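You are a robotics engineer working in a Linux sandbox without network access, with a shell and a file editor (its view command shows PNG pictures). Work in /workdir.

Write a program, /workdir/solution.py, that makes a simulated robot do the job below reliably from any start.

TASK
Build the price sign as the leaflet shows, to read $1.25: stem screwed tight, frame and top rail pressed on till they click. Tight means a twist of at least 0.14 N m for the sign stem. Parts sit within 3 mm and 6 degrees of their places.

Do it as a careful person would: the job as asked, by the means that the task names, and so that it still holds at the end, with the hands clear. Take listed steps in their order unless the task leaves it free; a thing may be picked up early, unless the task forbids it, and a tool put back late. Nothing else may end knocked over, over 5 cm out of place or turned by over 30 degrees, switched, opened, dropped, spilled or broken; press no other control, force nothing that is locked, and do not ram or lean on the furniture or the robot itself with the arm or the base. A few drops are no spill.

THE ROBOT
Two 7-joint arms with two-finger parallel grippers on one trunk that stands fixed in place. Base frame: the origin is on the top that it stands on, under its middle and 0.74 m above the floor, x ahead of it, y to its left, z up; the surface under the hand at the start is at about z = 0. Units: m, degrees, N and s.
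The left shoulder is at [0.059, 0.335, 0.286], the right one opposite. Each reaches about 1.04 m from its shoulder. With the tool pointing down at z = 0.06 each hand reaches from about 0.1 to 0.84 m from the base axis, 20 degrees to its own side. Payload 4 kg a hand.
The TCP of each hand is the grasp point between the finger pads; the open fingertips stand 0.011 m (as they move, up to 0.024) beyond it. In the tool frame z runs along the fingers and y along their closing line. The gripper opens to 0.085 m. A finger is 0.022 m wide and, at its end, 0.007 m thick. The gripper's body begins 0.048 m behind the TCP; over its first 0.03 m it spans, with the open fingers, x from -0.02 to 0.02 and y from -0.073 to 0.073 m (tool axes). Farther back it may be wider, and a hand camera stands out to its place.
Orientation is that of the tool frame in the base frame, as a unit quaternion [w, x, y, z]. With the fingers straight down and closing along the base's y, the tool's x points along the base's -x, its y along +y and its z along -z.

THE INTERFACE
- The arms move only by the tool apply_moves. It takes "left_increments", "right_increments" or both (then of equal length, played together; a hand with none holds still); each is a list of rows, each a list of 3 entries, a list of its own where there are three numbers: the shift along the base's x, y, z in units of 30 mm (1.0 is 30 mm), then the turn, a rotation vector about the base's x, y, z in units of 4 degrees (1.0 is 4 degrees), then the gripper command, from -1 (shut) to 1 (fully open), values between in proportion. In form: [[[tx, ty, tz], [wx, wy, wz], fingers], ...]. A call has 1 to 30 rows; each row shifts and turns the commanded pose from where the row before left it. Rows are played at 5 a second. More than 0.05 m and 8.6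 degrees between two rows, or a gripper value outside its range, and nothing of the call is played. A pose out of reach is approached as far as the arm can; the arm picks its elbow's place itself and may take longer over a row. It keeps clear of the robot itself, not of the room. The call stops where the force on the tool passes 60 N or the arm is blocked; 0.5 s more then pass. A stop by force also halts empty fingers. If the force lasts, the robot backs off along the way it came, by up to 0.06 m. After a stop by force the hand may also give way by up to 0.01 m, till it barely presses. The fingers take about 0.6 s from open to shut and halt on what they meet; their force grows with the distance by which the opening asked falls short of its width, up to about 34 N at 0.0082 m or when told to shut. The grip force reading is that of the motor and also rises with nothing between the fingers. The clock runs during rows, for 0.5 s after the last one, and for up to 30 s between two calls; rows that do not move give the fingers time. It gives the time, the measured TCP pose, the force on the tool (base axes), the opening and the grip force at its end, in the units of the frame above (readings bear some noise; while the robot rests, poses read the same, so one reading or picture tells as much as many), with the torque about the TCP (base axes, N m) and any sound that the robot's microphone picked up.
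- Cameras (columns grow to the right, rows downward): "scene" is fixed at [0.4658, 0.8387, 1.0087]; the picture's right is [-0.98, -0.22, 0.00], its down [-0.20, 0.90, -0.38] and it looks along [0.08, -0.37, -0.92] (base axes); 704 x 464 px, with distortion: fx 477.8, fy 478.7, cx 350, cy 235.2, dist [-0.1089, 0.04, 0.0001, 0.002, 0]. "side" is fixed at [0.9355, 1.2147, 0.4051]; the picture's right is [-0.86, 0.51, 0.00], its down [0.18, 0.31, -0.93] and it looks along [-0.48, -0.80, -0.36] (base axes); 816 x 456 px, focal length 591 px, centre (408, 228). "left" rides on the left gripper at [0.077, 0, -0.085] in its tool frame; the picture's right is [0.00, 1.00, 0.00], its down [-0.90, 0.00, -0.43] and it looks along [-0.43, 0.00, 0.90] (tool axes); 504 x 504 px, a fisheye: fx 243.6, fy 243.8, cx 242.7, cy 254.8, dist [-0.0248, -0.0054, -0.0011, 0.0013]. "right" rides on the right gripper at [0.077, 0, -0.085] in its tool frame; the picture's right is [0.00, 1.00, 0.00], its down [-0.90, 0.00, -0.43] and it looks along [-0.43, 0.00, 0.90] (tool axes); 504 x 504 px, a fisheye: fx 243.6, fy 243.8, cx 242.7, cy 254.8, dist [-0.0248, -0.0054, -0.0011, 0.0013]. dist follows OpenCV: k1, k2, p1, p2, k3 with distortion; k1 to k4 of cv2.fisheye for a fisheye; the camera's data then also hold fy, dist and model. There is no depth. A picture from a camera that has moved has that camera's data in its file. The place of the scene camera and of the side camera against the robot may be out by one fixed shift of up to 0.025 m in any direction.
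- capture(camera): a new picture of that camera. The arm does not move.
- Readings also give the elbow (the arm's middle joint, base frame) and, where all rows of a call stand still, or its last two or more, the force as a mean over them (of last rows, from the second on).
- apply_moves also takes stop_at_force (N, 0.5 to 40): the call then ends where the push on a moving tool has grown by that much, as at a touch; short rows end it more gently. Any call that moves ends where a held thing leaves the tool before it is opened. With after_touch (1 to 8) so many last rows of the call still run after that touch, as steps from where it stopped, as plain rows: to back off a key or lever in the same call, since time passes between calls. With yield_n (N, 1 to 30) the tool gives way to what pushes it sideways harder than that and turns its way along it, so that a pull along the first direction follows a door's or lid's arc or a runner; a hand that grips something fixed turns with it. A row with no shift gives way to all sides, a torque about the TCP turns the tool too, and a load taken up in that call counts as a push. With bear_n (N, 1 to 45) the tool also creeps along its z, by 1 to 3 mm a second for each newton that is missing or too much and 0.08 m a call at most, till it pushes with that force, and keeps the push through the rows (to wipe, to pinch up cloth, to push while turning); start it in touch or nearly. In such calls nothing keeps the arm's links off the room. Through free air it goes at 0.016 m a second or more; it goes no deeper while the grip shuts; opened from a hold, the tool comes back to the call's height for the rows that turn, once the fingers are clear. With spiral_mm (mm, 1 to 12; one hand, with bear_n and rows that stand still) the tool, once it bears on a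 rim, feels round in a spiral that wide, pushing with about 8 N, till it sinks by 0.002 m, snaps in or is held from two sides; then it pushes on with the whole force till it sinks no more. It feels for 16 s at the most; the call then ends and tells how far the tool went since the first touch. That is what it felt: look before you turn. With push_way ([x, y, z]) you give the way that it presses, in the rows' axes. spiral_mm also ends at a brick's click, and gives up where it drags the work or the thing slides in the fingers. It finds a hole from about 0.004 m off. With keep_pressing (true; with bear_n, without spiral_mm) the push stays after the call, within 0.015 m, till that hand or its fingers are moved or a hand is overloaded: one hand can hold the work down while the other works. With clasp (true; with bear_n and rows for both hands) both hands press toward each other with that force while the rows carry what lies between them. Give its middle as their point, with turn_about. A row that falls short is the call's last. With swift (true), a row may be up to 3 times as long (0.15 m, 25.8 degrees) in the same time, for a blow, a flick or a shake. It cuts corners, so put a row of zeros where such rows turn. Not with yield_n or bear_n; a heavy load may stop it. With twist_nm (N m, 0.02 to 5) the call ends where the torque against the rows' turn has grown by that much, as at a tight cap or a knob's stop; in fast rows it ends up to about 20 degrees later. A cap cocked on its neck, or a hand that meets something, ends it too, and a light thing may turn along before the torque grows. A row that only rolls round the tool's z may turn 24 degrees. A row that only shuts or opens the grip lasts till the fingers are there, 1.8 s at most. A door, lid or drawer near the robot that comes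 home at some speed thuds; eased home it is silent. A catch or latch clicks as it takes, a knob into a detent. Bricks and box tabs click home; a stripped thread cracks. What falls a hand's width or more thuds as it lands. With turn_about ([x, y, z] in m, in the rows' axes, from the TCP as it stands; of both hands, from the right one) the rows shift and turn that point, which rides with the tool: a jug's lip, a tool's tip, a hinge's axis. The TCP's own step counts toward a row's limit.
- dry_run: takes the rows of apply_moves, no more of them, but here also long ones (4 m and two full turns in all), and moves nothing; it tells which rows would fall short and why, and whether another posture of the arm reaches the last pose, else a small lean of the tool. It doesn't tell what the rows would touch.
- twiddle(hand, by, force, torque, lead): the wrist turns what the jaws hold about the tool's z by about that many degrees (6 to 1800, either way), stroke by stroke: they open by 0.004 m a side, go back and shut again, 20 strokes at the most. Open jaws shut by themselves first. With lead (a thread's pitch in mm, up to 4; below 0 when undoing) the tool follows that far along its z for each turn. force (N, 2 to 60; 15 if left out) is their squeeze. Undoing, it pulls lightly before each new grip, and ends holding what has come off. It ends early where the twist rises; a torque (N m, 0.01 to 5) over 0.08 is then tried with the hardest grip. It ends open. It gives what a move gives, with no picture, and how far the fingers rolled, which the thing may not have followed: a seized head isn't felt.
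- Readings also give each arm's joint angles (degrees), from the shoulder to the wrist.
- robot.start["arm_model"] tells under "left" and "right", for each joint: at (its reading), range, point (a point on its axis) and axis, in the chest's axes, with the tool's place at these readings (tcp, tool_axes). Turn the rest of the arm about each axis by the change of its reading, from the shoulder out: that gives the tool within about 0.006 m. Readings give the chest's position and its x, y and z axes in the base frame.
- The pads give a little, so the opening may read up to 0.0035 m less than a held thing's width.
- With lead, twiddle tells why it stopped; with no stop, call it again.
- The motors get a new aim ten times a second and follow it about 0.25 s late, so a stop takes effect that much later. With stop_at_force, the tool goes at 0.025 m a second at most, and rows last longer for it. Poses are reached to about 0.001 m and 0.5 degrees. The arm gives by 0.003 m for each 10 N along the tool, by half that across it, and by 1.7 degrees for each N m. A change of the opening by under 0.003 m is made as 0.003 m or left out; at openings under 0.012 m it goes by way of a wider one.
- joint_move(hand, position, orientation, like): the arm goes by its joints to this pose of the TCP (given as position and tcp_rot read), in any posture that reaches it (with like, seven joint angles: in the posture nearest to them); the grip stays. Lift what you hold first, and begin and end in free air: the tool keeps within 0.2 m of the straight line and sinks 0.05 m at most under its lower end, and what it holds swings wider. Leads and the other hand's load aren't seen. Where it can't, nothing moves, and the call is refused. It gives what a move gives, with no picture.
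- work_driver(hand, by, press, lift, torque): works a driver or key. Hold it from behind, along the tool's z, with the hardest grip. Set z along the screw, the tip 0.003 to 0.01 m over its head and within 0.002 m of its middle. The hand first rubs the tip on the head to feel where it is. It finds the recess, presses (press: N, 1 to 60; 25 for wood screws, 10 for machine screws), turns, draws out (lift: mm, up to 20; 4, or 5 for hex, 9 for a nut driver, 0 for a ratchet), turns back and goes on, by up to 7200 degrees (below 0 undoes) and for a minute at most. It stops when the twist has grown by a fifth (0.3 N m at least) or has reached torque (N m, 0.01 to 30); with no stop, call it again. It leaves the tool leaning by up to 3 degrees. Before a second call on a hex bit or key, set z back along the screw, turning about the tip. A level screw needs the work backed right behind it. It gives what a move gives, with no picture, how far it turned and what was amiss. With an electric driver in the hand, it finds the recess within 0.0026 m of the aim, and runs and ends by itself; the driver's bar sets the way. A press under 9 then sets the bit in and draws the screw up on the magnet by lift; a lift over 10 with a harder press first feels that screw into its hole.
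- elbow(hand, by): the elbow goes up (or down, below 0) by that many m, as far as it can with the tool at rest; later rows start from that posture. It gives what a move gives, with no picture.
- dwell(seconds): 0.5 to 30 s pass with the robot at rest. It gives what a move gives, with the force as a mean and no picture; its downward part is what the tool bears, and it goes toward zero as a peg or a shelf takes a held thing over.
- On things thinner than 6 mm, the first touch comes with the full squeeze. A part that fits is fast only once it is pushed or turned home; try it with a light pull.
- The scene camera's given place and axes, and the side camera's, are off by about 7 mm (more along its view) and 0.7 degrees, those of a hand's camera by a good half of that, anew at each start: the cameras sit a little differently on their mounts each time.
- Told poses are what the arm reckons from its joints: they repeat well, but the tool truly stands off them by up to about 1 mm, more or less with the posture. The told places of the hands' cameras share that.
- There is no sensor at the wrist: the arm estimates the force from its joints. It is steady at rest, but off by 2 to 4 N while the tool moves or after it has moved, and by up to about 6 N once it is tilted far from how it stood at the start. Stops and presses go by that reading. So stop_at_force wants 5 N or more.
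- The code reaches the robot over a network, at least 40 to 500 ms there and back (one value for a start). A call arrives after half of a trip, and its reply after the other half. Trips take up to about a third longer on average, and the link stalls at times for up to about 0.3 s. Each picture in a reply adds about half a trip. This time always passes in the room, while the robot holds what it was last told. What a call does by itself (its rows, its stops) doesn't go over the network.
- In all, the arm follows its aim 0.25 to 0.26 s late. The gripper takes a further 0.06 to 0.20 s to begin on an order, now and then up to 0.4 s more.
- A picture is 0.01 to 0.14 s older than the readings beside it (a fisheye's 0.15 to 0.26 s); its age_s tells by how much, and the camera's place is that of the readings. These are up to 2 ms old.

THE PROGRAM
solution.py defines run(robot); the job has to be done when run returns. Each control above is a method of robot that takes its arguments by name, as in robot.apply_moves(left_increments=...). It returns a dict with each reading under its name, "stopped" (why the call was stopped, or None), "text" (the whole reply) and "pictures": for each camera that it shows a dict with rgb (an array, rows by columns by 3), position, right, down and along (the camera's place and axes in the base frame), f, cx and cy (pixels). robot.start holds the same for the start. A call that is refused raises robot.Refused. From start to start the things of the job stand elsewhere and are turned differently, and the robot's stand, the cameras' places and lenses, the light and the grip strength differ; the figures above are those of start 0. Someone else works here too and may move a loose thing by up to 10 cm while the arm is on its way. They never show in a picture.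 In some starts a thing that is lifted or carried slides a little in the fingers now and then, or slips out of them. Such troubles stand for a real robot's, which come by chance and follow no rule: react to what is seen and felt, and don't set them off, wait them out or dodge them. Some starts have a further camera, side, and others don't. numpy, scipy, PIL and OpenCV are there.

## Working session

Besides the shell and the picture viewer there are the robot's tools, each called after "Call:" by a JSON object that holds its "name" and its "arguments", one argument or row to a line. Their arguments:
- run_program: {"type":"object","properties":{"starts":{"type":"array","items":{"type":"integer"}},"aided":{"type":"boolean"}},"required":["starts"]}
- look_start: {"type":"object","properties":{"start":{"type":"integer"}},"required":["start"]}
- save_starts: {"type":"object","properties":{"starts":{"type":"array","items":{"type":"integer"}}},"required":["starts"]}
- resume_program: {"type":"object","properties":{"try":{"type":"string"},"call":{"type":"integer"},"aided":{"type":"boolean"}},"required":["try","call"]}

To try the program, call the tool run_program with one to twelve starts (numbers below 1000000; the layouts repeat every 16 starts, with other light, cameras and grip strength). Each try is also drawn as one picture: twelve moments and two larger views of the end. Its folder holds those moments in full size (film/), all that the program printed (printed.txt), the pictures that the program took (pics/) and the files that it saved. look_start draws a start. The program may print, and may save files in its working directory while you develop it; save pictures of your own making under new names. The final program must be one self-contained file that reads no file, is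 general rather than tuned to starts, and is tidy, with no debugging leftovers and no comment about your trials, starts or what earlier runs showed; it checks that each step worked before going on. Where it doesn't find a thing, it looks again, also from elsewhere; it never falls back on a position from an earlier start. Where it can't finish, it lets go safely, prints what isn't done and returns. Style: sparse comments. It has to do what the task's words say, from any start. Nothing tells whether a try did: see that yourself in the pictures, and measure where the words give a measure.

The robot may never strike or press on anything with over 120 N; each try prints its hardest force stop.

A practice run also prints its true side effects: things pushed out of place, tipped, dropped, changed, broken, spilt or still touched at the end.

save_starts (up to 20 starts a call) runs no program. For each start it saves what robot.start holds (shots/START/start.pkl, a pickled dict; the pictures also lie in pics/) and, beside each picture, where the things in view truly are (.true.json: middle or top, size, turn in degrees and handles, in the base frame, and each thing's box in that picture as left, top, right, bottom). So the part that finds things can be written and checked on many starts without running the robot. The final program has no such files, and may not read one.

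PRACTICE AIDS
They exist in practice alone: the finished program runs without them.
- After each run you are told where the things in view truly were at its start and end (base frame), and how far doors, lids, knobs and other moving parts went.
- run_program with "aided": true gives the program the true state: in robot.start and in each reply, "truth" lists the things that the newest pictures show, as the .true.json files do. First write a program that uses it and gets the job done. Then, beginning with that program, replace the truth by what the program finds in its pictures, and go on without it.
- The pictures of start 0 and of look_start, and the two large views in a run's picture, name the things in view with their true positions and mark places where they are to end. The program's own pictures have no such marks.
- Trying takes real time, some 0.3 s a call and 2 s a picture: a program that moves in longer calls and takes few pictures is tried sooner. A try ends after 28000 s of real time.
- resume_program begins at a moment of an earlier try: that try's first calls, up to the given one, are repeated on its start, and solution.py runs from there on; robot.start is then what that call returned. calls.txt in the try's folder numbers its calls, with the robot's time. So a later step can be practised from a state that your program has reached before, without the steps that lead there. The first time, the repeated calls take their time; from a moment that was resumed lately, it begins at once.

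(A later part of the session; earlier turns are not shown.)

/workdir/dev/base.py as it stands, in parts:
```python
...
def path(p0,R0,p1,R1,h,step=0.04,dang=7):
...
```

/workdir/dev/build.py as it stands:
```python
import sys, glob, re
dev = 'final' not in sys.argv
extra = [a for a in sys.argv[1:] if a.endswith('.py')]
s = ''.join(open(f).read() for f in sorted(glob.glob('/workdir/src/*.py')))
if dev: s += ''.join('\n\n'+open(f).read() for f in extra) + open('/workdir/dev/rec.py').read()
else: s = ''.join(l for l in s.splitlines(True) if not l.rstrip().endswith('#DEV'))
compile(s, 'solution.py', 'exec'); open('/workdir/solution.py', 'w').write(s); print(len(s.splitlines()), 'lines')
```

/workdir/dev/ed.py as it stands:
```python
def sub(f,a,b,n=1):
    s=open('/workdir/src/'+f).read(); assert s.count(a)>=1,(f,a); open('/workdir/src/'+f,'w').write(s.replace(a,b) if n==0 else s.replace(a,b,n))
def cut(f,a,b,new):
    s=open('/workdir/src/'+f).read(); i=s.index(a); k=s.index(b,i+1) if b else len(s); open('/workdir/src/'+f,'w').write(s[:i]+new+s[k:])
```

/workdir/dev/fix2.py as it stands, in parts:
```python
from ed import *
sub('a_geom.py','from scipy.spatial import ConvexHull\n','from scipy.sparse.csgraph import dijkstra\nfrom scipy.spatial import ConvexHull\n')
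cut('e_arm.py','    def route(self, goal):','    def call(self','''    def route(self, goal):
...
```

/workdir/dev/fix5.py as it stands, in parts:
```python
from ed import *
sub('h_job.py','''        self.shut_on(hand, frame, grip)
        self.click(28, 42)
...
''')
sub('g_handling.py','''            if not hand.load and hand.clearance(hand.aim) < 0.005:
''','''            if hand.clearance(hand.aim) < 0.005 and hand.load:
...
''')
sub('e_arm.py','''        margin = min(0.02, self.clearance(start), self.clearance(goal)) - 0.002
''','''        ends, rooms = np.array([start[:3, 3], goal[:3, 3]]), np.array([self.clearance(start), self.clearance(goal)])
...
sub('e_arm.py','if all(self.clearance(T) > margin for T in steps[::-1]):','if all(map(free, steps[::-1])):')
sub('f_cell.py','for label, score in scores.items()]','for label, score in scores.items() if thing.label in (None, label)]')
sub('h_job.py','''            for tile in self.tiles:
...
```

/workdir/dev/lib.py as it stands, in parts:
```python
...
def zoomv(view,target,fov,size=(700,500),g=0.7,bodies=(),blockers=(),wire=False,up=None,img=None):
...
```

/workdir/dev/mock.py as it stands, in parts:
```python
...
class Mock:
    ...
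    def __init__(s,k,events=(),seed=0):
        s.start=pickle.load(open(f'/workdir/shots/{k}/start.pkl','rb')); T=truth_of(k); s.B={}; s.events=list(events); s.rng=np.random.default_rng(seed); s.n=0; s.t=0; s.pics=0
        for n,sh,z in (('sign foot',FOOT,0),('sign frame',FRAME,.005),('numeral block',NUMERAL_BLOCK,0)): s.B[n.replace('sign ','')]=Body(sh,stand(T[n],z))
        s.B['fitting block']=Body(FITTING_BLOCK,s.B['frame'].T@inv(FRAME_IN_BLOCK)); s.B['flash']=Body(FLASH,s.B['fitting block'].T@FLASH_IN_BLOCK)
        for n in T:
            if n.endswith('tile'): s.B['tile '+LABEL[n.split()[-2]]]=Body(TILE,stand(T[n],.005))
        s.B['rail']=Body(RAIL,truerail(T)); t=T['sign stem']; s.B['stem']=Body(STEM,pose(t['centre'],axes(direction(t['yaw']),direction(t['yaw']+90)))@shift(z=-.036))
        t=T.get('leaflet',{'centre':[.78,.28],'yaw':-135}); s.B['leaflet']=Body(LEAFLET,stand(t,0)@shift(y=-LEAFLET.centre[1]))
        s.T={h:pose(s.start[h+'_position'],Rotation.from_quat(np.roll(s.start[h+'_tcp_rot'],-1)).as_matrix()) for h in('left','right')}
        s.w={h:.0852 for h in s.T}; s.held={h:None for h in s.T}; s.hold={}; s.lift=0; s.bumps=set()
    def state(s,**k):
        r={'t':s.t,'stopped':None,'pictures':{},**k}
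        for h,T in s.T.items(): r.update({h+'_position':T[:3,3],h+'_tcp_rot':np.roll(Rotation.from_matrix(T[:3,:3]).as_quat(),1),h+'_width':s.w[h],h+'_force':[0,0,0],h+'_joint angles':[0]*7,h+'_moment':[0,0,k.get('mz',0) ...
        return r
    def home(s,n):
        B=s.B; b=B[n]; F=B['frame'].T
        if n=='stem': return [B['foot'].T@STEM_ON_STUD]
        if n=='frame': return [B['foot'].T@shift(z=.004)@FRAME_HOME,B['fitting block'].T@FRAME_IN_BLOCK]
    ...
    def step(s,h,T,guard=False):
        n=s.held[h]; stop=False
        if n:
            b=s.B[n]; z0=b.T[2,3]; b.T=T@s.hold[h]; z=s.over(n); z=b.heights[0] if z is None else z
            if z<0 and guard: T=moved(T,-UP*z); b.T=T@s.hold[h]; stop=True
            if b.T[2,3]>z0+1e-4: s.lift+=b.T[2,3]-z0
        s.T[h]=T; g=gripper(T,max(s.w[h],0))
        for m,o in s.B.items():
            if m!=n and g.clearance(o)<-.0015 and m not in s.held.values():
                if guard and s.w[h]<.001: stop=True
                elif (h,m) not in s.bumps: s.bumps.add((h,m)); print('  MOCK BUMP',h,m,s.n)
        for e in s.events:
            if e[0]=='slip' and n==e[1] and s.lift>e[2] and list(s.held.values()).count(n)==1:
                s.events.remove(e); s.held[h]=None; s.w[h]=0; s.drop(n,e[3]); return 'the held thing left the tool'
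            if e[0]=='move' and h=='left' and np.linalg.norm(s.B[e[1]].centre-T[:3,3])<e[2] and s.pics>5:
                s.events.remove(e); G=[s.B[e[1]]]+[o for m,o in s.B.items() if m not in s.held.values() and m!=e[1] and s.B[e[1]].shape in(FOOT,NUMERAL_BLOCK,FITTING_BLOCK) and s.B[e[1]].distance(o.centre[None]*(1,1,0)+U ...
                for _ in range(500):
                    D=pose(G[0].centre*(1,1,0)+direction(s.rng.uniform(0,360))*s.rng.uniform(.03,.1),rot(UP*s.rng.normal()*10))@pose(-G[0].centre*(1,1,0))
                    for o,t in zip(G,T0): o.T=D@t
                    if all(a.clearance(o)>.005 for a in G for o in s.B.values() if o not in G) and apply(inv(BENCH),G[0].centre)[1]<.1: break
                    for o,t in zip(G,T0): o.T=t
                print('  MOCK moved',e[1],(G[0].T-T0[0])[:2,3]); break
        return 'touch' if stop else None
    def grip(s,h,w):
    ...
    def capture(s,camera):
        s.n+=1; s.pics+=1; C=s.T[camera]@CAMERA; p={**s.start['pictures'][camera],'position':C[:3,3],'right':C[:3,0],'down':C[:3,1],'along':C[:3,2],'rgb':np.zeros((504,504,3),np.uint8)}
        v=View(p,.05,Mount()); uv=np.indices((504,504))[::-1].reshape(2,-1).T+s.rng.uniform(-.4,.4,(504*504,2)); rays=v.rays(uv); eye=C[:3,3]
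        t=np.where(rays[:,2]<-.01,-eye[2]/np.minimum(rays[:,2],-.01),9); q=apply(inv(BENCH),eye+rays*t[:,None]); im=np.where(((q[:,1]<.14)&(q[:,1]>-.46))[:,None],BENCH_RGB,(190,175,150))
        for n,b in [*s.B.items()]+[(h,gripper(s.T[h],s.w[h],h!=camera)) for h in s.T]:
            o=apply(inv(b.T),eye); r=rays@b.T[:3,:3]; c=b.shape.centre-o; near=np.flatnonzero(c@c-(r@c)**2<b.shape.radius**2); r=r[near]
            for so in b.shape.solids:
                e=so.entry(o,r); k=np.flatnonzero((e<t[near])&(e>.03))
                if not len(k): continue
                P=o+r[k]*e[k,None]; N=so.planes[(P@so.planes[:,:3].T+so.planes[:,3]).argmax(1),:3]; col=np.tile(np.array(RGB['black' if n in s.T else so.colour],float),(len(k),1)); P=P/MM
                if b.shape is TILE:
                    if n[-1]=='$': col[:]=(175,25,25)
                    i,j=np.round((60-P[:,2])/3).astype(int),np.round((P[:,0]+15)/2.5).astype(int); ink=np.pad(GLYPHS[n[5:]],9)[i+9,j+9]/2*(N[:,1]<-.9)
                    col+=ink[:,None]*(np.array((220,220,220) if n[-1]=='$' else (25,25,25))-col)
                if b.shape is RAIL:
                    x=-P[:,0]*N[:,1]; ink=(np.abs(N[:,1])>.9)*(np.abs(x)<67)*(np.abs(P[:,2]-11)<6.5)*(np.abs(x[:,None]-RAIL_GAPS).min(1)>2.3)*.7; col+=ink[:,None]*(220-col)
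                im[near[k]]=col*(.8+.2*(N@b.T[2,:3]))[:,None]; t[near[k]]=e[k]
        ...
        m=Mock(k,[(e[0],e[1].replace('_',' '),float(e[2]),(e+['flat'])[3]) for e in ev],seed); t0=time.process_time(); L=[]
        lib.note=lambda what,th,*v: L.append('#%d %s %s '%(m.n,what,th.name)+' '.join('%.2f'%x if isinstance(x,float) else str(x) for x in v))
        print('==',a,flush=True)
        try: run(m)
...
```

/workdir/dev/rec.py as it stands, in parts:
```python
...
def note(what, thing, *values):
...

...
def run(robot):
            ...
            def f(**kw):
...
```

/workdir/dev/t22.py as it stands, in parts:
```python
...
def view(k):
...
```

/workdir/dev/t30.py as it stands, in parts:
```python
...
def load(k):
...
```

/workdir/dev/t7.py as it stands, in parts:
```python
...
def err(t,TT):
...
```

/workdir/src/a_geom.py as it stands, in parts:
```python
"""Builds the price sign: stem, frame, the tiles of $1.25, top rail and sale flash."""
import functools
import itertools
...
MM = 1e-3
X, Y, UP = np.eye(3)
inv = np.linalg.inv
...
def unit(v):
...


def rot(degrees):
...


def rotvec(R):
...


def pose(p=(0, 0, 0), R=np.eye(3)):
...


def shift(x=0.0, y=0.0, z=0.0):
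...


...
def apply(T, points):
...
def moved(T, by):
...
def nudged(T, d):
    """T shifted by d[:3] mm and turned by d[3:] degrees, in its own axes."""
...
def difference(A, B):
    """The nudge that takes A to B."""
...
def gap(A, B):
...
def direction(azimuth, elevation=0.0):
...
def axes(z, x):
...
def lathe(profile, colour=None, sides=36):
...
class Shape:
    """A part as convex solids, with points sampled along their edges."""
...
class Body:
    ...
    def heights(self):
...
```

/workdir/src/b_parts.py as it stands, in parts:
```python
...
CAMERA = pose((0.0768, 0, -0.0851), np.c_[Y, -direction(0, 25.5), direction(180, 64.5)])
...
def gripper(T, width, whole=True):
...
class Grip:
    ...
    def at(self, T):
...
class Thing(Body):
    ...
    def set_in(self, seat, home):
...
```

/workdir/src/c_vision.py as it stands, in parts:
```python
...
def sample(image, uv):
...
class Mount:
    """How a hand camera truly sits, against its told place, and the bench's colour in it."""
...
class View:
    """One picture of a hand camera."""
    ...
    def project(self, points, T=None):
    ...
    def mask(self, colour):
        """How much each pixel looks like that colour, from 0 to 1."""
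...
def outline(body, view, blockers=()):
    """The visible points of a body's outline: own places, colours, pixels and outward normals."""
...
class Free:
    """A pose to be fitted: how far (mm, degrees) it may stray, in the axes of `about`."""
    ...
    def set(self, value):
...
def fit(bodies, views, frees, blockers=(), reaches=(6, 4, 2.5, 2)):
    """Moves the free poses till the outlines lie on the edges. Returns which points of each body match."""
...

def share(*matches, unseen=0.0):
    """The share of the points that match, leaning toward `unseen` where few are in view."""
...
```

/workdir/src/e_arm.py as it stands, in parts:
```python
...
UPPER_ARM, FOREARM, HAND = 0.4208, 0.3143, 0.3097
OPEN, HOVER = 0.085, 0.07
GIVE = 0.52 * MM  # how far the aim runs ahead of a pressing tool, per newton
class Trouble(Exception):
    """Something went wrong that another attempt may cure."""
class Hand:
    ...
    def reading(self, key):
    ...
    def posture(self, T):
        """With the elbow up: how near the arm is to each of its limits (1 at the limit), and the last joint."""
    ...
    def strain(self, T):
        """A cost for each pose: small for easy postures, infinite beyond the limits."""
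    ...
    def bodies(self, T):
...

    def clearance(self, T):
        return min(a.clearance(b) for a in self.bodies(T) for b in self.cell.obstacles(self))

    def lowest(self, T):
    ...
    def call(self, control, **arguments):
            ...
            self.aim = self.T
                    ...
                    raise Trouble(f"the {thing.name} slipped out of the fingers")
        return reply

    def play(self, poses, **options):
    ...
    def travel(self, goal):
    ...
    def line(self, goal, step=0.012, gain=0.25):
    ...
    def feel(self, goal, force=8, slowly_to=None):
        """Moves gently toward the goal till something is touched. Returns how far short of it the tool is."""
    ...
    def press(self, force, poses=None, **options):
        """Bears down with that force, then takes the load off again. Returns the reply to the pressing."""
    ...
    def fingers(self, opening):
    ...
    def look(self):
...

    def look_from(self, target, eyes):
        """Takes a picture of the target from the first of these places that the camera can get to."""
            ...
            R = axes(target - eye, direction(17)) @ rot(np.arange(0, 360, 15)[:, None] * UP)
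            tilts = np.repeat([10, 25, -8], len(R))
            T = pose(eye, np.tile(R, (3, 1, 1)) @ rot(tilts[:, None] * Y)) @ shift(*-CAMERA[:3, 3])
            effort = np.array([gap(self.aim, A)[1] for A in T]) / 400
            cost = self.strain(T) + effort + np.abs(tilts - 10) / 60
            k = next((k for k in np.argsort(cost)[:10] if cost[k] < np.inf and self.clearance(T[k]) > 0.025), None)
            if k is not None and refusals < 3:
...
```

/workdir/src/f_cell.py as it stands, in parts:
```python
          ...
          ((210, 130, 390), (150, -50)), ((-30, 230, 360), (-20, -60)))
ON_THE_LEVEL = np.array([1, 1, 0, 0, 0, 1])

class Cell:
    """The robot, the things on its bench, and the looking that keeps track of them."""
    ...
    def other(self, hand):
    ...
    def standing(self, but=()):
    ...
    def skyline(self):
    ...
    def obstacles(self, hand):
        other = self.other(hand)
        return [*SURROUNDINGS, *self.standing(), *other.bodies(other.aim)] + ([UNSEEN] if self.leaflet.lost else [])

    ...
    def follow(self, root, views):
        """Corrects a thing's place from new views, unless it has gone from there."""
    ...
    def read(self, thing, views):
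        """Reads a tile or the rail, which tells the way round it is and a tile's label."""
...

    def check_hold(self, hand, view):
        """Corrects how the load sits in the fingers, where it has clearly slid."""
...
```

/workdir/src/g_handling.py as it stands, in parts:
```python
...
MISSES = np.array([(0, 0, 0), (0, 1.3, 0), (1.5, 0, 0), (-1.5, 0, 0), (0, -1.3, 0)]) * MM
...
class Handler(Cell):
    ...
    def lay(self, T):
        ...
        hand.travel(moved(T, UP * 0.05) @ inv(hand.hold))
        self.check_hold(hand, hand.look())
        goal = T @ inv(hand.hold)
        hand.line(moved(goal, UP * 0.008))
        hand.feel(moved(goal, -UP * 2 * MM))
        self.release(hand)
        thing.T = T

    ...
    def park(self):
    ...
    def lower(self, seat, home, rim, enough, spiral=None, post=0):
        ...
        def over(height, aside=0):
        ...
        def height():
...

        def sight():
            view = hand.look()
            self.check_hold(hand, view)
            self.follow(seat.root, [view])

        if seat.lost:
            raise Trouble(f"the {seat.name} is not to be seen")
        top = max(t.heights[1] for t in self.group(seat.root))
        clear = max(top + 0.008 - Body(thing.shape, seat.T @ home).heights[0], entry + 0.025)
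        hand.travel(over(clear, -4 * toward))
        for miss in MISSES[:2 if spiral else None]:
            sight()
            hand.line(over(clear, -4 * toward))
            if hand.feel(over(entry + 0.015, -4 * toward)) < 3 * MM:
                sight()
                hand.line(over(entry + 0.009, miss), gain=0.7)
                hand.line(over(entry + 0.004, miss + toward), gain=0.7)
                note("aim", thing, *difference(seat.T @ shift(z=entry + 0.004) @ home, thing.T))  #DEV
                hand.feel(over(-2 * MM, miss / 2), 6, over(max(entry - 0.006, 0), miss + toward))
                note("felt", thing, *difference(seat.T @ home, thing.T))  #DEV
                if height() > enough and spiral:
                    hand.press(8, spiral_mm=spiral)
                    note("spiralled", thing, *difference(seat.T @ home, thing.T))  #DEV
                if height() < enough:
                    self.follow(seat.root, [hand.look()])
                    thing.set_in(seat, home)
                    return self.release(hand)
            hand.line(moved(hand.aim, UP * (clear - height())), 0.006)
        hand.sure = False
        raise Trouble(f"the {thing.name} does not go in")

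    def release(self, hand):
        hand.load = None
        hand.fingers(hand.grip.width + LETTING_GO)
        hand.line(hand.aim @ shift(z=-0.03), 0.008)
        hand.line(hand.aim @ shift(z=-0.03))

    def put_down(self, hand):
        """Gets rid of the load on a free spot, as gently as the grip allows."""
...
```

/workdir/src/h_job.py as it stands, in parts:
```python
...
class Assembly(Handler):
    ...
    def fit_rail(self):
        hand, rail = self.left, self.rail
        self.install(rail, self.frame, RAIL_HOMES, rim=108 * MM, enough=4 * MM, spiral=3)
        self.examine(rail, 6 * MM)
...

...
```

View /tmp/a.png

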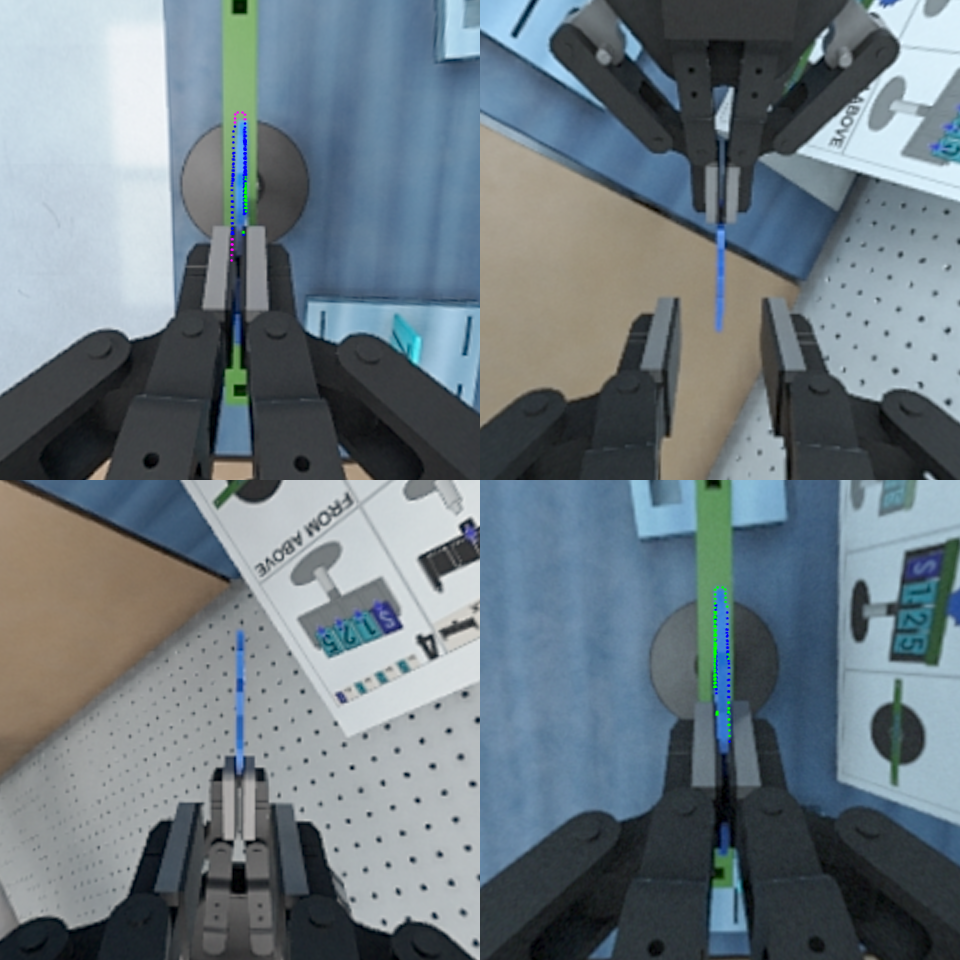

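```bash
cd /workdir/dev; cat > /tmp/e.py <<'EOF'
import sys; sys.path.insert(0,'/workdir/dev')
from ed import *
cut('f_cell.py','    def check_hold(self, hand, view):',None,'''    def watch_load(self):
        """Brings the right hand's camera to where it looks along the left fingers' closing line at their load."""
        target, closing = self.left.load.centre - UP * 0.02, self.left.T[:3, 1]
        places = [(far, direction(a, e)) for far in (0.21, 0.26, 0.32, 0.39) for a in range(0, 360, 12) for e in (14, 26, 40, 55)]
        places = sorted((5 * far - 3 * abs(way @ closing) + abs(way[2] - 0.44), *target + far * way)
                        for far, way in places if abs(way @ closing) > 0.5)
        return self.right.look_from(target, np.array(places)[:, 1:])

    def check_hold(self, view, seat):
        """Measures, against the seat in the same view, how the left hand's load has slid between the fingers."""
        hand, thing, group = self.left, self.left.load, self.group(seat.root)
        view.mount, pads = copy.copy(view.mount), hand.T @ shift(z=0.012)
        blockers, before = [*self.standing(), gripper(hand.T, hand.width)], thing.T
        fit(group, [view], [Free([view.mount], [2, 2, 1.5, 0.2, 0.2, 0.3], np.eye(4))], [*blockers, thing])
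        found = []
        for start in before, likeliest(thing, view, blockers, nudged(pads, SLIDES) @ inv(pads) @ before):
            thing.T = start
            free = Free([thing], (3, 0, 3, 0, 3, 0), pads)
            found.append((share(fit([thing], [view], [free], blockers, (5, 3, 2, 2))[thing]) + 0.05 * (start is before), thing.T))
            note("hold", thing, found[-1][0], *difference(pads, thing.T @ inv(before) @ pads)[::2], *free.doubt)  #DEV
        matched, T = max(found, key=lambda f: f[0])
        thing.T = T if matched > 0.45 else before
        hand.hold = inv(hand.T) @ thing.T
''')
sub('f_cell.py','''ON_THE_LEVEL =''','''SLIDES = np.array([(x, 0, z, 0, a, 0) for x in range(-20, 21, 2) for z in range(-16, 27, 2) for a in range(-24, 25, 3)])
ON_THE_LEVEL =''')
sub('f_cell.py','''*other.bodies(other.aim)] + (''','''*other.bodies(other.aim), *other.limbs()] + (''')
sub('a_geom.py','import functools','import copy\nimport functools')
sub('c_vision.py','''def share(''','''def likeliest(body, view, blockers, poses):
    """Of these poses near a body's own, the one whose outline lies best on the edges of its colour."""
    points, _, _, normal = (a[::2] for a in outline(body, view, blockers))
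    if len(points) < 8:
        return body.T
    uv = view.project((poses[:, :3, :3] @ points.T + poses[:, :3, 3:]).transpose(0, 2, 1))
    drop, contrast = (sample(image, uv - 2 * normal) - sample(image, uv + 2 * normal)
                      for image in (view.mask(body.shape.colour), view.rgb))
    contrast = np.linalg.norm(contrast, axis=2)
    return poses[(drop + 0.5 * contrast / (contrast + 20)).mean(1).argmax()]


def share(''')
sub('e_arm.py','''    def clearance(self, T):''','''    def limbs(self):
        joints = [self.shoulder, self.reading("elbow"), apply(self.T, -HAND * UP)]
        return [Body(shape, pose(a, axes(b - a, direction(17)))) for shape, a, b in zip(LIMBS, joints, joints[1:])]

    def clearance(self, T):''')
sub('e_arm.py','''OPEN, HOVER =''','''LIMBS = [Shape([lathe([(55, -40), (55, 40 + length / MM)], sides=6)]) for length in (UPPER_ARM, FOREARM)]
OPEN, HOVER =''')
sub('g_handling.py','''        self.check_hold(hand, hand.look())
        goal = T @ inv(hand.hold)
        hand.line(moved(goal, UP * 0.008))
        hand.feel(moved(goal, -UP * 2 * MM))
''','''        hand.feel(moved(T, -UP * 2 * MM) @ inv(hand.hold))
''')
cut('g_handling.py','''        def sight():''','''    def release(''','''        def sight():
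            self.follow(seat.root, [hand.look()])
            if view := self.right.look() if watching else self.watch_load():
                self.check_hold(view, seat)
            return view

        if seat.lost:
            raise Trouble(f"the {seat.name} is not to be seen")
        top = max(t.heights[1] for t in self.group(seat.root))
        clear, watching = max(top + 0.008 - Body(thing.shape, seat.T @ home).heights[0], entry + 0.025), None
        hand.travel(over(clear + 0.018, -4 * toward))
        for miss in MISSES[:3 if spiral else None]:
            watching = sight()
            slid, turned = gap(inv(hand.hold), hand.grip.T)
            if slid > 5 * MM or turned > 5:
                hand.grip = hand.grip.at(inv(hand.hold))
                return
            hand.line(over(clear, -4 * toward))
            if hand.feel(over(entry + 0.015, -4 * toward)) < 3 * MM:
                watching = sight()
                hand.line(over(entry + 0.009, miss), gain=0.7)
                hand.line(over(entry + 0.004, miss + toward), gain=0.7)
                note("aim", thing, *difference(seat.T @ shift(z=entry + 0.004) @ home, thing.T))  #DEV
                hand.feel(over(-2 * MM, miss / 2), 6, over(max(entry - 0.006, 0), miss + toward))
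                note("felt", thing, *difference(seat.T @ home, thing.T))  #DEV
                if height() > enough and spiral:
                    hand.press(8, spiral_mm=spiral)
                    note("spiralled", thing, *difference(seat.T @ home, thing.T))  #DEV
                if height() < enough:
                    self.follow(seat.root, [hand.look()])
                    thing.set_in(seat, home)
                    self.release(hand)
                    return self.park()
            hand.line(moved(hand.aim, UP * (clear - height())), 0.006)
        hand.sure = False
        raise Trouble(f"the {thing.name} does not go in")

''')
sub('h_job.py',"rim=108 * MM, enough=4 * MM, spiral=3)","rim=108 * MM, enough=4 * MM)")
s=open('/workdir/dev/mock.py').read()
s=s.replace("        return r\n    def home","""        for h,T in s.T.items():
            S=np.array([.059,.335*(1 if h=='left' else -1),.286]); w=apply(T,-HAND*UP)-S; d=np.linalg.norm(w); a=(UPPER_ARM**2-FOREARM**2+d*d)/2/d; o=w/d
            r[h+'_elbow']=S+a*o+np.sqrt(max(UPPER_ARM**2-a*a,0))*unit(UP-o*o[2])
        return r
    def home""")
s=s.replace("            if e[0]=='move' and","""            if e[0]=='slide' and n==e[1] and s.lift>e[2]:
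                s.events.remove(e); d=np.array([s.rng.normal()*3,0,s.rng.uniform(3,11),0,s.rng.normal()*4,0]); s.hold[h]=nudged(shift(z=.012),d)@shift(z=-.012)@s.hold[h]; print('  MOCK slid',n,d[::2].round(1))
            if e[0]=='move' and""")
open('/workdir/dev/mock.py','w').write(s)
EOF
python /tmp/e.py; python build.py; export OMP_NUM_THREADS=1; (timeout 550 python mock.py 0,slide:stem:0.03,slide:frame:0.05,slide:tile_2:0.05,slide:rail:0.05,slide:flash:0.05 > /tmp/m0.txt 2>&1 &) ; timeout 550 python mock.py 2; sleep 15; cat /tmp/m0.txt; grep hold /tmp/mock_2.txt /tmp/mock_0,*flash:0.05.txt -h
```

```text
1954 lines
== 2
  MOCK BUMP left rail 249
The sign is built.
   OK [] calls 283 pics 76 sim 647 cpu 102
== 0,slide:stem:0.03,slide:frame:0.05,slide:tile_2:0.05,slide:rail:0.05,slide:flash:0.05
#31 hold stem 0.75 -2.49 -0.60 -0.08 0.30 0.17 0.39
#31 hold stem 0.70 -2.55 -0.61 -0.07 0.30 0.17 0.38
#35 hold stem 0.81 -0.06 0.01 0.14 0.31 0.18 0.40
#35 hold stem 0.76 -0.06 0.01 0.14 0.31 0.18 0.40
#75 hold frame 0.52 0.57 -4.34 0.11 0.35 0.12 0.09
#75 hold frame 0.54 2.05 -4.05 0.10 0.28 0.11 0.09
#79 hold frame 0.67 -3.67 0.08 0.01 0.18 0.11 0.10
#79 hold frame 0.62 -3.70 0.08 0.01 0.18 0.11 0.10
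#114 hold tile $ 0.97 -4.11 -0.68 0.68 0.23 0.19 0.37
#114 hold tile $ 0.92 -4.14 -0.69 0.73 0.23 0.19 0.37
#118 hold tile $ 0.98 0.41 -0.12 0.15 0.24 0.23 0.38
#118 hold tile $ 0.93 0.41 -0.12 0.15 0.24 0.23 0.38
#142 hold tile 1. 0.99 -1.06 -1.13 0.65 0.19 0.18 0.32
#142 hold tile 1. 0.94 -1.06 -1.14 0.65 0.18 0.18 0.32
#146 hold tile 1. 0.99 0.83 0.32 -0.05 0.19 0.23 0.34
#146 hold tile 1. 0.94 0.83 0.32 -0.05 0.19 0.23 0.34
#170 hold tile 2 0.98 -3.44 -0.31 0.71 0.18 0.19 0.32
#170 hold tile 2 0.93 -3.46 -0.31 0.74 0.18 0.20 0.32
#174 hold tile 2 0.99 0.45 0.27 -0.11 0.18 0.22 0.33
#174 hold tile 2 0.94 0.45 0.27 -0.11 0.18 0.22 0.33
#198 hold tile 5 0.97 -3.05 0.67 0.33 0.21 0.19 0.33
#198 hold tile 5 0.92 -3.08 0.67 0.37 0.22 0.19 0.33
#202 hold tile 5 0.98 0.47 0.08 0.20 0.23 0.22 0.37
#202 hold tile 5 0.93 0.47 0.08 0.20 0.23 0.22 0.37
#229 hold rail 0.94 -1.17 -1.79 0.24 0.22 0.09 0.08
#229 hold rail 0.88 6.27 -1.84 0.24 0.62 0.09 0.08
#233 hold rail 0.90 0.36 1.36 0.26 0.26 0.10 0.10
#233 hold rail 0.85 0.36 1.37 0.26 0.26 0.10 0.10
#267 hold flash 0.91 -1.58 -2.05 0.23 0.16 0.13 0.21
#267 hold flash 0.86 -1.59 -2.06 0.23 0.16 0.13 0.21
#271 hold flash 0.95 -0.19 0.35 -0.19 0.16 0.13 0.22
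#271 hold flash 0.90 -0.19 0.35 -0.19 0.16 0.13 0.22grep: /tmp/mock_0,*flash:0.05.txt: No such file or directory
```

```bash
cd /workdir/dev; cat /tmp/m0.txt; cat > /tmp/v.py <<'EOF'
import sys; sys.path.insert(0,'/workdir/dev')
from mock import *
lib.note=lambda *a:None
m=Mock(2); out=[]
orig=Cell.check_hold
def ch(j,view,seat):
    M0=view.mount.T.copy(); t=j.left.load; orig(j,view,seat)
    print(t.name,'mount0',difference(np.eye(4),M0).round(1),'->',difference(np.eye(4),view.mount.T).round(1),'seat err',difference(m.B['foot'].T,j.foot.T)[:3].round(1),'load err',difference(m.B[t.name].T,t.T).round(1),'eye',(view.T[:3,3]-t.centre).round(2))
    out.append(zoomv(view,t.centre-UP*.03,65,(480,480),bodies=[t]+j.group(j.foot),blockers=[gripper(j.left.T,j.left.width)]))
    if len(out)==6: cv2.imwrite('/tmp/a.png',np.vstack([np.hstack(out[0:3:2]),np.hstack(out[3:5])])); sys.exit()
Cell.check_hold=ch
run(m)
EOF
OMP_NUM_THREADS=1 timeout 500 python /tmp/v.py
```

```text
== 0,slide:stem:0.03,slide:frame:0.05,slide:tile_2:0.05,slide:rail:0.05,slide:flash:0.05
  MOCK slid stem [1.9 4.9 9.2]
  MOCK slid frame [-2.2 10.6  2. ]
  MOCK slid tile 2 [-3.4  8.8  1. ]
  MOCK slid rail [-5.   5.2  3.2]
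  MOCK BUMP left rail 272
  MOCK slid flash [-2.7  5.2  3.2]
The sign is built.
   OK [] calls 311 pics 86 sim 715 cpu 128
stem mount0 [-1.5  3.  -8.5 -0.   0.  -0. ] -> [-0.2  2.9 -5.2 -0.2  0.   0. ] seat err [-0.   0.3  0. ] load err [  0.    0.1   2.1  -0.    0.1 180. ] eye [-0.14 -0.16  0.03]
stem mount0 [-1.5  3.  -8.5 -0.   0.  -0. ] -> [-0.3  3.  -5.3 -0.2  0.   0.1] seat err [0.  0.3 0. ] load err [   0.     0.2    2.1    0.     0.1 -180. ] eye [-0.14 -0.16  0.06]
frame mount0 [-1.5  3.  -8.5 -0.   0.  -0. ] -> [-3.1  1.8 -6.3 -0.  -0.2 -0.1] seat err [0.4 0.2 0. ] load err [-1.8  0.   4.4  0.   0.1 -0. ] eye [ 0.1  -0.18  0.03]
frame mount0 [-1.5  3.  -8.5 -0.   0.  -0. ] -> [-3.2  1.7 -6.3 -0.  -0.2 -0.1] seat err [0.5 0.2 0. ] load err [ 1.8  0.   3.5  0.   0.1 -0. ] eye [ 0.11 -0.18  0.06]
tile $ mount0 [-1.5  3.  -8.5 -0.   0.  -0. ] -> [ 1.   2.9 -1.9  0.2 -0.4 -0.7] seat err [0.4 0.2 0. ] load err [ 2.3 -0.3  0.7 -0.4  0.7  0.1] eye [ 0.1  -0.18  0.03]
tile $ mount0 [-1.5  3.  -8.5 -0.   0.  -0. ] -> [ 0.6  3.1 -2.1  0.1 -0.4 -0.8] seat err [0.5 0.2 0. ] load err [ 1.7 -0.3  0.8 -0.4  0.8  0.1] eye [ 0.1  -0.18  0.08]
```

View /tmp/a.png

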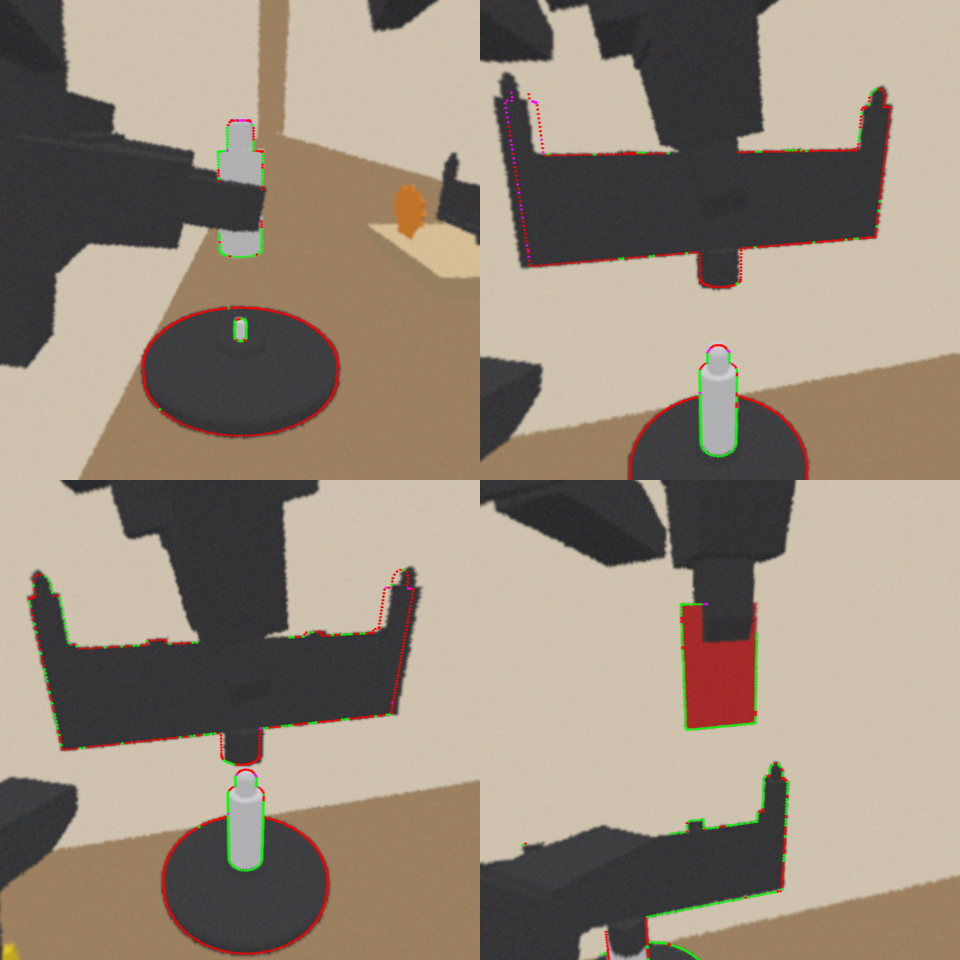

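```bash
cd /workdir/dev; cat > /tmp/e.py <<'EOF'
import sys; sys.path.insert(0,'/workdir/dev')
from ed import *
cut('f_cell.py','''        view.mount, pads = copy''',None,'''        view.mount, pads = copy.copy(view.mount), hand.T @ shift(z=0.012)
        blockers, before = [*self.standing(), gripper(hand.T, hand.width)], thing.T
        camera = Free([view.mount], [1.5, 1.5, 2, 0.3, 0.3, 0.4], np.eye(4))
        fit(group, [view], [camera], [*blockers, thing])
        found = []
        for start in before, likeliest(thing, view, blockers, nudged(pads, SLIDES) @ inv(pads) @ before):
            thing.T = start
            free = Free([thing], (3, 0, 3, 0, 3, 0), pads)
            matches = fit([thing, *group], [view], [free, camera], blockers, (5, 3, 2, 2))
            found.append((share(matches[thing]) + 0.05 * (start is before), thing.T))
            note("hold", thing, found[-1][0], *difference(pads, thing.T @ inv(before) @ pads)[::2], "|", *free.doubt, "|", *camera.value)  #DEV
        matched, T = max(found, key=lambda f: f[0])
        thing.T = T if matched > 0.45 else before
        hand.hold = inv(hand.T) @ thing.T
        note("held", thing)  #DEV
''')
sub('f_cell.py',"return self.right.look_from(target, np.array(places)[:, 1:])","return self.right.look_from(target, np.array(places)[:, 1:], (-6, 6))")
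sub('e_arm.py','def look_from(self, target, eyes):','def look_from(self, target, eyes, leans=(10, 25, -8)):')
sub('e_arm.py','''            tilts = np.repeat([10, 25, -8], len(R))
            T = pose(eye, np.tile(R, (3, 1, 1)) @ rot(tilts[:, None] * Y)) @ shift(*-CAMERA[:3, 3])
            effort = np.array([gap(self.aim, A)[1] for A in T]) / 400
            cost = self.strain(T) + effort + np.abs(tilts - 10) / 60
''','''            tilts = np.repeat(leans, len(R))
            T = pose(eye, np.tile(R, (len(leans), 1, 1)) @ rot(tilts[:, None] * Y)) @ shift(*-CAMERA[:3, 3])
            effort = np.linalg.norm(rotvec(self.aim[:3, :3].T @ T[:, :3, :3]), axis=1) / 400
            cost = self.strain(T) + effort + np.abs(tilts - leans[0]) / 60
''')
s=open('/workdir/dev/mock.py').read()
s=s.replace("s.lift=0; s.bumps=set()","s.lift=0; s.bumps=set()\n        s.err={h:nudged(np.eye(4),s.rng.normal(size=6)*(2,2,3,.25,.25,.25)) for h in s.T}; s.start['pictures']['right']=s.capture('right')['pictures']['right']; s.pics=s.n=0")
s=s.replace("v=View(p,.05,Mount()); uv","v=View(p,.05,Mount()); v.mount.T=s.err[camera]; C=v.T; uv")
open('/workdir/dev/mock.py','w').write(s)
EOF
python /tmp/e.py; python build.py; export OMP_NUM_THREADS=1; (timeout 550 python mock.py 1,slide:stem:0.03,slide:frame:0.05,slide:tile_2:0.05,slide:rail:0.05,slide:flash:0.05 > /tmp/m0.txt 2>&1 &) ; timeout 550 python mock.py 2; sleep 45; cat /tmp/m0.txt; grep hold /tmp/mock_2.txt | sed -n '1~2p'; grep -h hold /tmp/mock_1,*flash:0.05.txt | cut -c1-50
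```

```text
1957 lines
== 2
  MOCK BUMP left rail 249
The sign is built.
   OK [] calls 283 pics 76 sim 641 cpu 112
== 1,slide:stem:0.03,slide:frame:0.05,slide:tile_2:0.05,slide:rail:0.05,slide:flash:0.05
  MOCK slid stem [3.7 7.6 2.7]
  MOCK slid frame [-3.7  6.3 -0.2]
  MOCK slid tile 2 [-3.6  3.1  2. ]
  MOCK slid rail [-3.   6.9 -5.8]
  MOCK BUMP left rail 279
  MOCK slid flash [-1.2  3.2 -2. ]
The sign is built.
   OK [] calls 309 pics 81 sim 708 cpu 126
#31 hold stem 0.83 -0.56 -0.47 -0.10 | 0.48 0.41 0.39 | 0.17 0.46 1.27 -0.16 0.04 -0.05
#35 hold stem 0.95 0.41 0.25 -0.08 | 0.42 0.33 0.40 | 0.10 0.21 1.35 -0.17 0.03 -0.04
#75 hold frame 1.02 -0.34 -0.40 0.11 | 0.59 0.64 0.23 | -0.25 0.27 0.87 -0.18 -0.03 -0.03
#79 hold frame 1.02 -0.00 0.05 -0.08 | 0.51 0.62 0.25 | -0.22 0.25 0.96 -0.19 -0.05 0.00
#114 hold tile $ 0.98 -1.32 -0.07 0.30 | 0.43 0.34 0.38 | 0.10 0.85 1.12 -0.08 -0.10 0.03
#118 hold tile $ 0.98 0.03 -0.06 -0.04 | 0.40 0.36 0.46 | 0.06 0.80 1.17 -0.10 -0.07 -0.07
#142 hold tile 1. 0.98 -0.44 0.21 0.14 | 0.41 0.33 0.38 | 0.39 0.74 1.58 -0.09 -0.10 -0.04
#146 hold tile 1. 0.96 0.06 -0.38 0.02 | 0.40 0.35 0.46 | 0.27 0.61 1.46 -0.13 -0.09 -0.03
#170 hold tile 2 0.98 -1.01 0.03 0.07 | 0.35 0.28 0.35 | 0.48 0.59 1.56 -0.14 -0.13 -0.09
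#174 hold tile 2 0.98 0.36 -0.22 -0.01 | 0.31 0.30 0.37 | 0.49 0.45 1.75 -0.08 -0.14 -0.06
#198 hold tile 5 0.98 -0.54 0.42 0.12 | 0.33 0.33 0.36 | 0.45 -0.13 1.65 -0.19 -0.14 -0.07
#202 hold tile 5 0.98 -0.05 -0.10 -0.10 | 0.34 0.30 0.42 | 0.44 0.10 1.86 -0.13 -0.11 -0.07
#229 hold rail 1.02 -0.04 -0.53 -0.12 | 0.28 0.29 0.13 | -0.23 0.05 1.31 -0.08 -0.10 0.12
#233 hold rail 1.01 -0.14 0.13 0.05 | 0.30 0.25 0.13 | -0.36 0.39 1.55 -0.05 -0.05 0.10
#267 hold flash 0.95 -0.83 -0.18 0.21 | 0.34 0.22 0.23 | 0.53 1.05 1.78 -0.04 -0.12 -0.12
#271 hold flash 0.98 0.01 -0.02 0.10 | 0.30 0.20 0.24 | 0.53 1.24 1.73 -0.02 -0.12 -0.14
#51 hold stem 0.87 -0.25 -0.94 -0.02 | 0.48 0.42 0
#51 hold stem 0.82 -0.25 -0.94 -0.02 | 0.48 0.42 0
#55 hold stem 0.97 0.29 0.19 -0.01 | 0.40 0.33 0.3
#55 hold stem 0.92 0.29 0.19 -0.01 | 0.40 0.33 0.3
#95 hold frame 0.95 -4.50 5.53 -0.05 | 0.53 0.69 0
#95 hold frame 0.90 -4.50 5.83 -0.05 | 0.55 0.69 0
#100 hold frame 0.94 0.01 0.11 0.10 | 0.56 0.71 0.
#100 hold frame 0.89 0.01 0.11 0.10 | 0.56 0.71 0.
#104 hold frame 0.98 -0.20 -0.25 0.05 | 0.49 0.68 
#104 hold frame 0.93 -0.20 -0.25 0.05 | 0.49 0.68 
#139 hold tile $ 0.96 -2.63 -0.90 0.43 | 0.58 0.38
#139 hold tile $ 0.91 -2.74 -0.90 0.50 | 0.58 0.38
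#143 hold tile $ 0.96 0.66 0.06 -0.18 | 0.58 0.42 
#143 hold tile $ 0.91 0.66 0.06 -0.18 | 0.58 0.42 
#167 hold tile 1. 0.98 -1.33 -0.20 0.31 | 0.75 0.5
#167 hold tile 1. 0.93 -1.54 -0.24 0.43 | 0.75 0.5
#171 hold tile 1. 0.88 -0.30 1.80 0.46 | 0.73 0.62
#171 hold tile 1. 0.83 -0.30 1.80 0.46 | 0.73 0.62
#195 hold tile 2 0.98 -4.62 3.13 2.00 | 0.67 0.48 
#195 hold tile 2 0.93 -5.19 3.19 2.47 | 0.68 0.48 
#224 hold tile 5 0.98 -1.14 0.02 0.63 | 0.70 0.55 
#224 hold tile 5 0.93 -1.42 0.02 0.89 | 0.70 0.55 
#228 hold tile 5 0.94 0.59 0.39 -0.59 | 0.68 0.62 
#228 hold tile 5 0.89 0.59 0.39 -0.59 | 0.68 0.62 
#254 hold rail 0.99 -3.04 6.04 -5.52 | 0.31 0.30 0
#254 hold rail 0.94 -3.10 6.13 -5.54 | 0.31 0.30 0
#259 hold rail 0.99 -0.09 -0.10 0.04 | 0.31 0.29 0
#259 hold rail 0.94 -0.10 -0.10 0.04 | 0.31 0.29 0
#263 hold rail 0.97 -0.02 0.31 0.11 | 0.31 0.25 0.
#263 hold rail 0.92 -0.02 0.31 0.11 | 0.31 0.25 0.
```

```bash
cd /workdir/dev; grep -h -A12 "#195 hold" /tmp/mock_1,*flash:0.05.txt | cut -c1-110; cat > /tmp/e.py <<'EOF'
s=open('/workdir/dev/mock.py').read()
s=s.replace("""        lib.note=lambda what,th,*v: L.append('#%d %s %s '%(m.n,what,th.name)+' '.join('%.2f'%x if isinstance(x,float) else str(x) for x in v))
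        print('==',a""","""        def note_(what,th,*v):
            if what=='aim': v=(*v,'TRUE',*min(((th.name in('stem','frame') and inv(m.B[th.name].T)@m.B['foot'].T@shift(z=0) if 0 else (inv(H)@m.B[th.name].T))[:2,3]/MM for H in m.home(th.name)),key=np.linalg.norm))
            L.append('#%d %s %s '%(m.n,what,th.name)+' '.join('%.2f'%x if isinstance(x,float) else str(x) for x in v))
        lib.note=note_
        print('==',a""").replace("(th.name in('stem','frame') and inv(m.B[th.name].T)@m.B['foot'].T@shift(z=0) if 0 else (inv(H)@m.B[th.name].T))","(inv(H)@m.B[th.name].T)")
open('/workdir/dev/mock.py','w').write(s)
EOF
python /tmp/e.py; export OMP_NUM_THREADS=1; (timeout 550 python mock.py 1 3 4 > /tmp/m0.txt 2>&1 &) ; timeout 550 python mock.py 5 6 7; sleep 25; cat /tmp/m0.txt; for k in 1 3 4 5 6 7; do echo $k $(grep -h " aim" /tmp/mock_$k.txt | sed 's/.* aim \([a-z]*\).*TRUE/\1/' | tr '\n' '|') $(grep -c held /tmp/mock_$k.txt); done
```

```text
#195 hold tile 2 0.98 -4.62 3.13 2.00 | 0.67 0.48 0.60 | -0.68 0.90 0.41 -0.24 -0.01 0.23
#195 hold tile 2 0.93 -5.19 3.19 2.47 | 0.68 0.48 0.60 | -0.78 1.13 0.71 -0.19 -0.03 0.27
#195 held tile 2 
#198 follow foot 0.88 -0.05 -0.01 0.00 0.00 0.00 -0.10
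#201 follow foot 0.94 0.05 0.12 0.00 0.00 0.00 0.03
#203 aim tile 2 -0.00 -0.00 -0.00 -0.00 0.00 -0.00
#204 felt tile 2 -0.00 -0.00 0.11 -0.00 0.00 -0.00
#205 follow foot 0.95 0.10 0.12 0.00 0.00 0.00 0.02
#210 follow foot 0.94 -0.36 -0.04 0.00 0.00 0.00 0.73
#210 adjust tile 2 0.91 -0.89 0.00 -0.57 -0.00 0.10 -0.00
#210 read tile 2 2 0.97 0.58 0.00
#212 follow numeral block 0.98 1.08 -0.57 0.00 0.00 0.00 -0.16
#212 adjust tile 5 0.89 -0.12 -0.01 0.00 0.09 0.00 -0.00
#212 read tile 5 5 0.98 0.21 0.00
== 5
  MOCK BUMP left rail 230
The sign is built.
   OK [] calls 260 pics 64 sim 593 cpu 106
== 6
  MOCK BUMP left rail 235
The sign is built.
   OK [] calls 265 pics 68 sim 609 cpu 114
== 7
  MOCK BUMP left rail 270
The sign is built.
   OK [] calls 304 pics 79 sim 696 cpu 125
== 1
  MOCK BUMP left rail 260
The sign is built.
   OK [] calls 290 pics 73 sim 667 cpu 118
== 3
  MOCK BUMP left rail 266
The sign is built.
   OK [] calls 300 pics 79 sim 680 cpu 122
== 4
  MOCK BUMP left rail 249
The sign is built.
   OK [] calls 283 pics 76 sim 655 cpu 122
1 stem 0.09 -0.12|frame -0.30 -0.46|tile -1.46 -0.39|tile 0.27 -0.47|tile 0.66 -0.45|tile 1.10 -0.37|rail 0.15 -0.67|flash -0.15 -0.22| 10
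3 stem -0.01 0.01|frame 0.01 0.24|tile -1.02 -0.04|tile -0.39 -0.32|tile -0.69 -0.67|tile 0.33 -0.61|rail -0.25 -0.36|flash 0.05 -0.24| 16
4 stem -0.04 -0.18|frame -0.22 0.08|tile -1.04 -0.27|tile -0.14 -0.07|tile -0.34 -0.39|tile 0.63 -0.73|rail 0.14 0.08|flash 0.17 -0.17| 16
5 stem 0.06 0.01|frame -0.22 0.04|tile -0.75 0.26|tile 0.34 0.30|tile 0.33 0.03|tile 1.02 -0.67|rail 0.16 -0.28|flash -0.11 -0.23| 4
6 stem 0.18 0.07|frame -0.18 0.39|tile -1.04 -0.20|tile 0.68 -0.42|tile 0.72 0.00|tile 2.47 0.28|rail 0.70 0.75|flash -0.07 -0.09| 8
7 stem 0.11 -0.17|frame -0.18 -0.00|tile -0.84 0.01|tile 0.02 0.22|tile -0.14 0.30|tile 0.73 -0.21|rail -0.17 -0.20|flash 0.20 0.09| 16
```

```bash
cd /workdir/dev; cat > /tmp/v.py <<'EOF'
import sys; sys.path.insert(0,'/workdir/dev')
from mock import *
lib.note=lambda *a:None
m=Mock(5); n=[0]
orig=Cell.watch_load; ro=Hand.route
def wl(j):
    def route(h,goal):
        w=ro(h,goal); print('   route',w is not None,goal[:3,3].round(2),goal[:3,2].round(2),'clear %.3f low %.3f sky %.3f'%(h.clearance(goal),h.lowest(goal),j.skyline()),*[a.round(2) for a in h.posture(goal)],h.posture(h.aim)[1].round()); return w
    Hand.route=route; v=orig(j); Hand.route=ro
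    print(j.left.load.name,v is not None); n[0]+=1
    if n[0]==7: sys.exit()
    return v
Cell.watch_load=wl
run(m)
EOF
OMP_NUM_THREADS=1 timeout 500 python /tmp/v.py
```

```text
   route True [0.48 0.43 0.16] [ 0.81  0.49 -0.31] clear 0.026 low 0.104 sky 0.113 [0.56 0.85 0.4  0.62 0.  ] -102.36 51.0
stem True
frame False
frame False
tile $ False
tile $ False
tile 1. False
tile 1. False
```

```bash
cd /workdir/dev; cat > /tmp/v.py <<'EOF'
import sys; sys.path.insert(0,'/workdir/dev')
from mock import *
lib.note=lambda *a:None
m=Mock(5)
def wl(j):
    if j.left.load.name=='stem': return None
    h=j.right; target=j.left.load.centre-UP*.02; print(target, j.left.T[:3,1].round(2), 'leaflet',j.leaflet.T[:3,3])
    for far in(.21,.3,.39):
      for e in (14,30,50):
        row=''
        for a in range(-200,-60,12):
            eye=target+far*direction(a,e); R=axes(target-eye,direction(17))@rot(np.arange(0,360,15)[:,None]*UP); tilts=np.repeat((-6,6,20),24)
            T=pose(eye,np.tile(R,(3,1,1))@rot(tilts[:,None]*Y))@shift(*-CAMERA[:3,3]); use=h.posture(T)[0]; ok=use.max(1)<1
            if not ok.any(): row+=' u%d '%use[use.max(1).argmin()].argmax()
            else:
                c=[h.clearance(A) for A in T[ok]]; row+=' %2d '%sum(x>.025 for x in c) if max(c)>.025 else ' c  '
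        print(far,e,row)
    print('       ',''.join('%4d'%a for a in range(-200,-60,12))); sys.exit()
Cell.watch_load=wl
run(m)
EOF
OMP_NUM_THREADS=1 timeout 500 python /tmp/v.py
```

```text
[0.59 0.45 0.17] [ 0.71 -0.71  0.  ] leaflet [0.71 0.35 0.  ]
0.21 14  u0  c   c   c    2   2  c   c   c   c   c   c  
0.21 30  u0  c   c   c    4   9  c   c    4  c   c   c  
0.21 50  u0  u0  c   c   c   c   c   c   c   c   c   c  
0.3 14  u0  c   c    7  16  13   6   1   2  c   c   c  
0.3 30  u0  c   c    2  15  13   2   3   5   3  c   c  
0.3 50  u0  u0  c   c   c   c   c   c    3  c   c   c  
0.39 14  u0  c   c   c   17  15   6   1  c   c   c   c  
0.39 30  u0  c   c   c   14  35   9  27   9  c   c   c  
0.39 50  u0  u0  c   c   c   c    5  18   8  c   c   c  
        -200-188-176-164-152-140-128-116-104 -92 -80 -68
```

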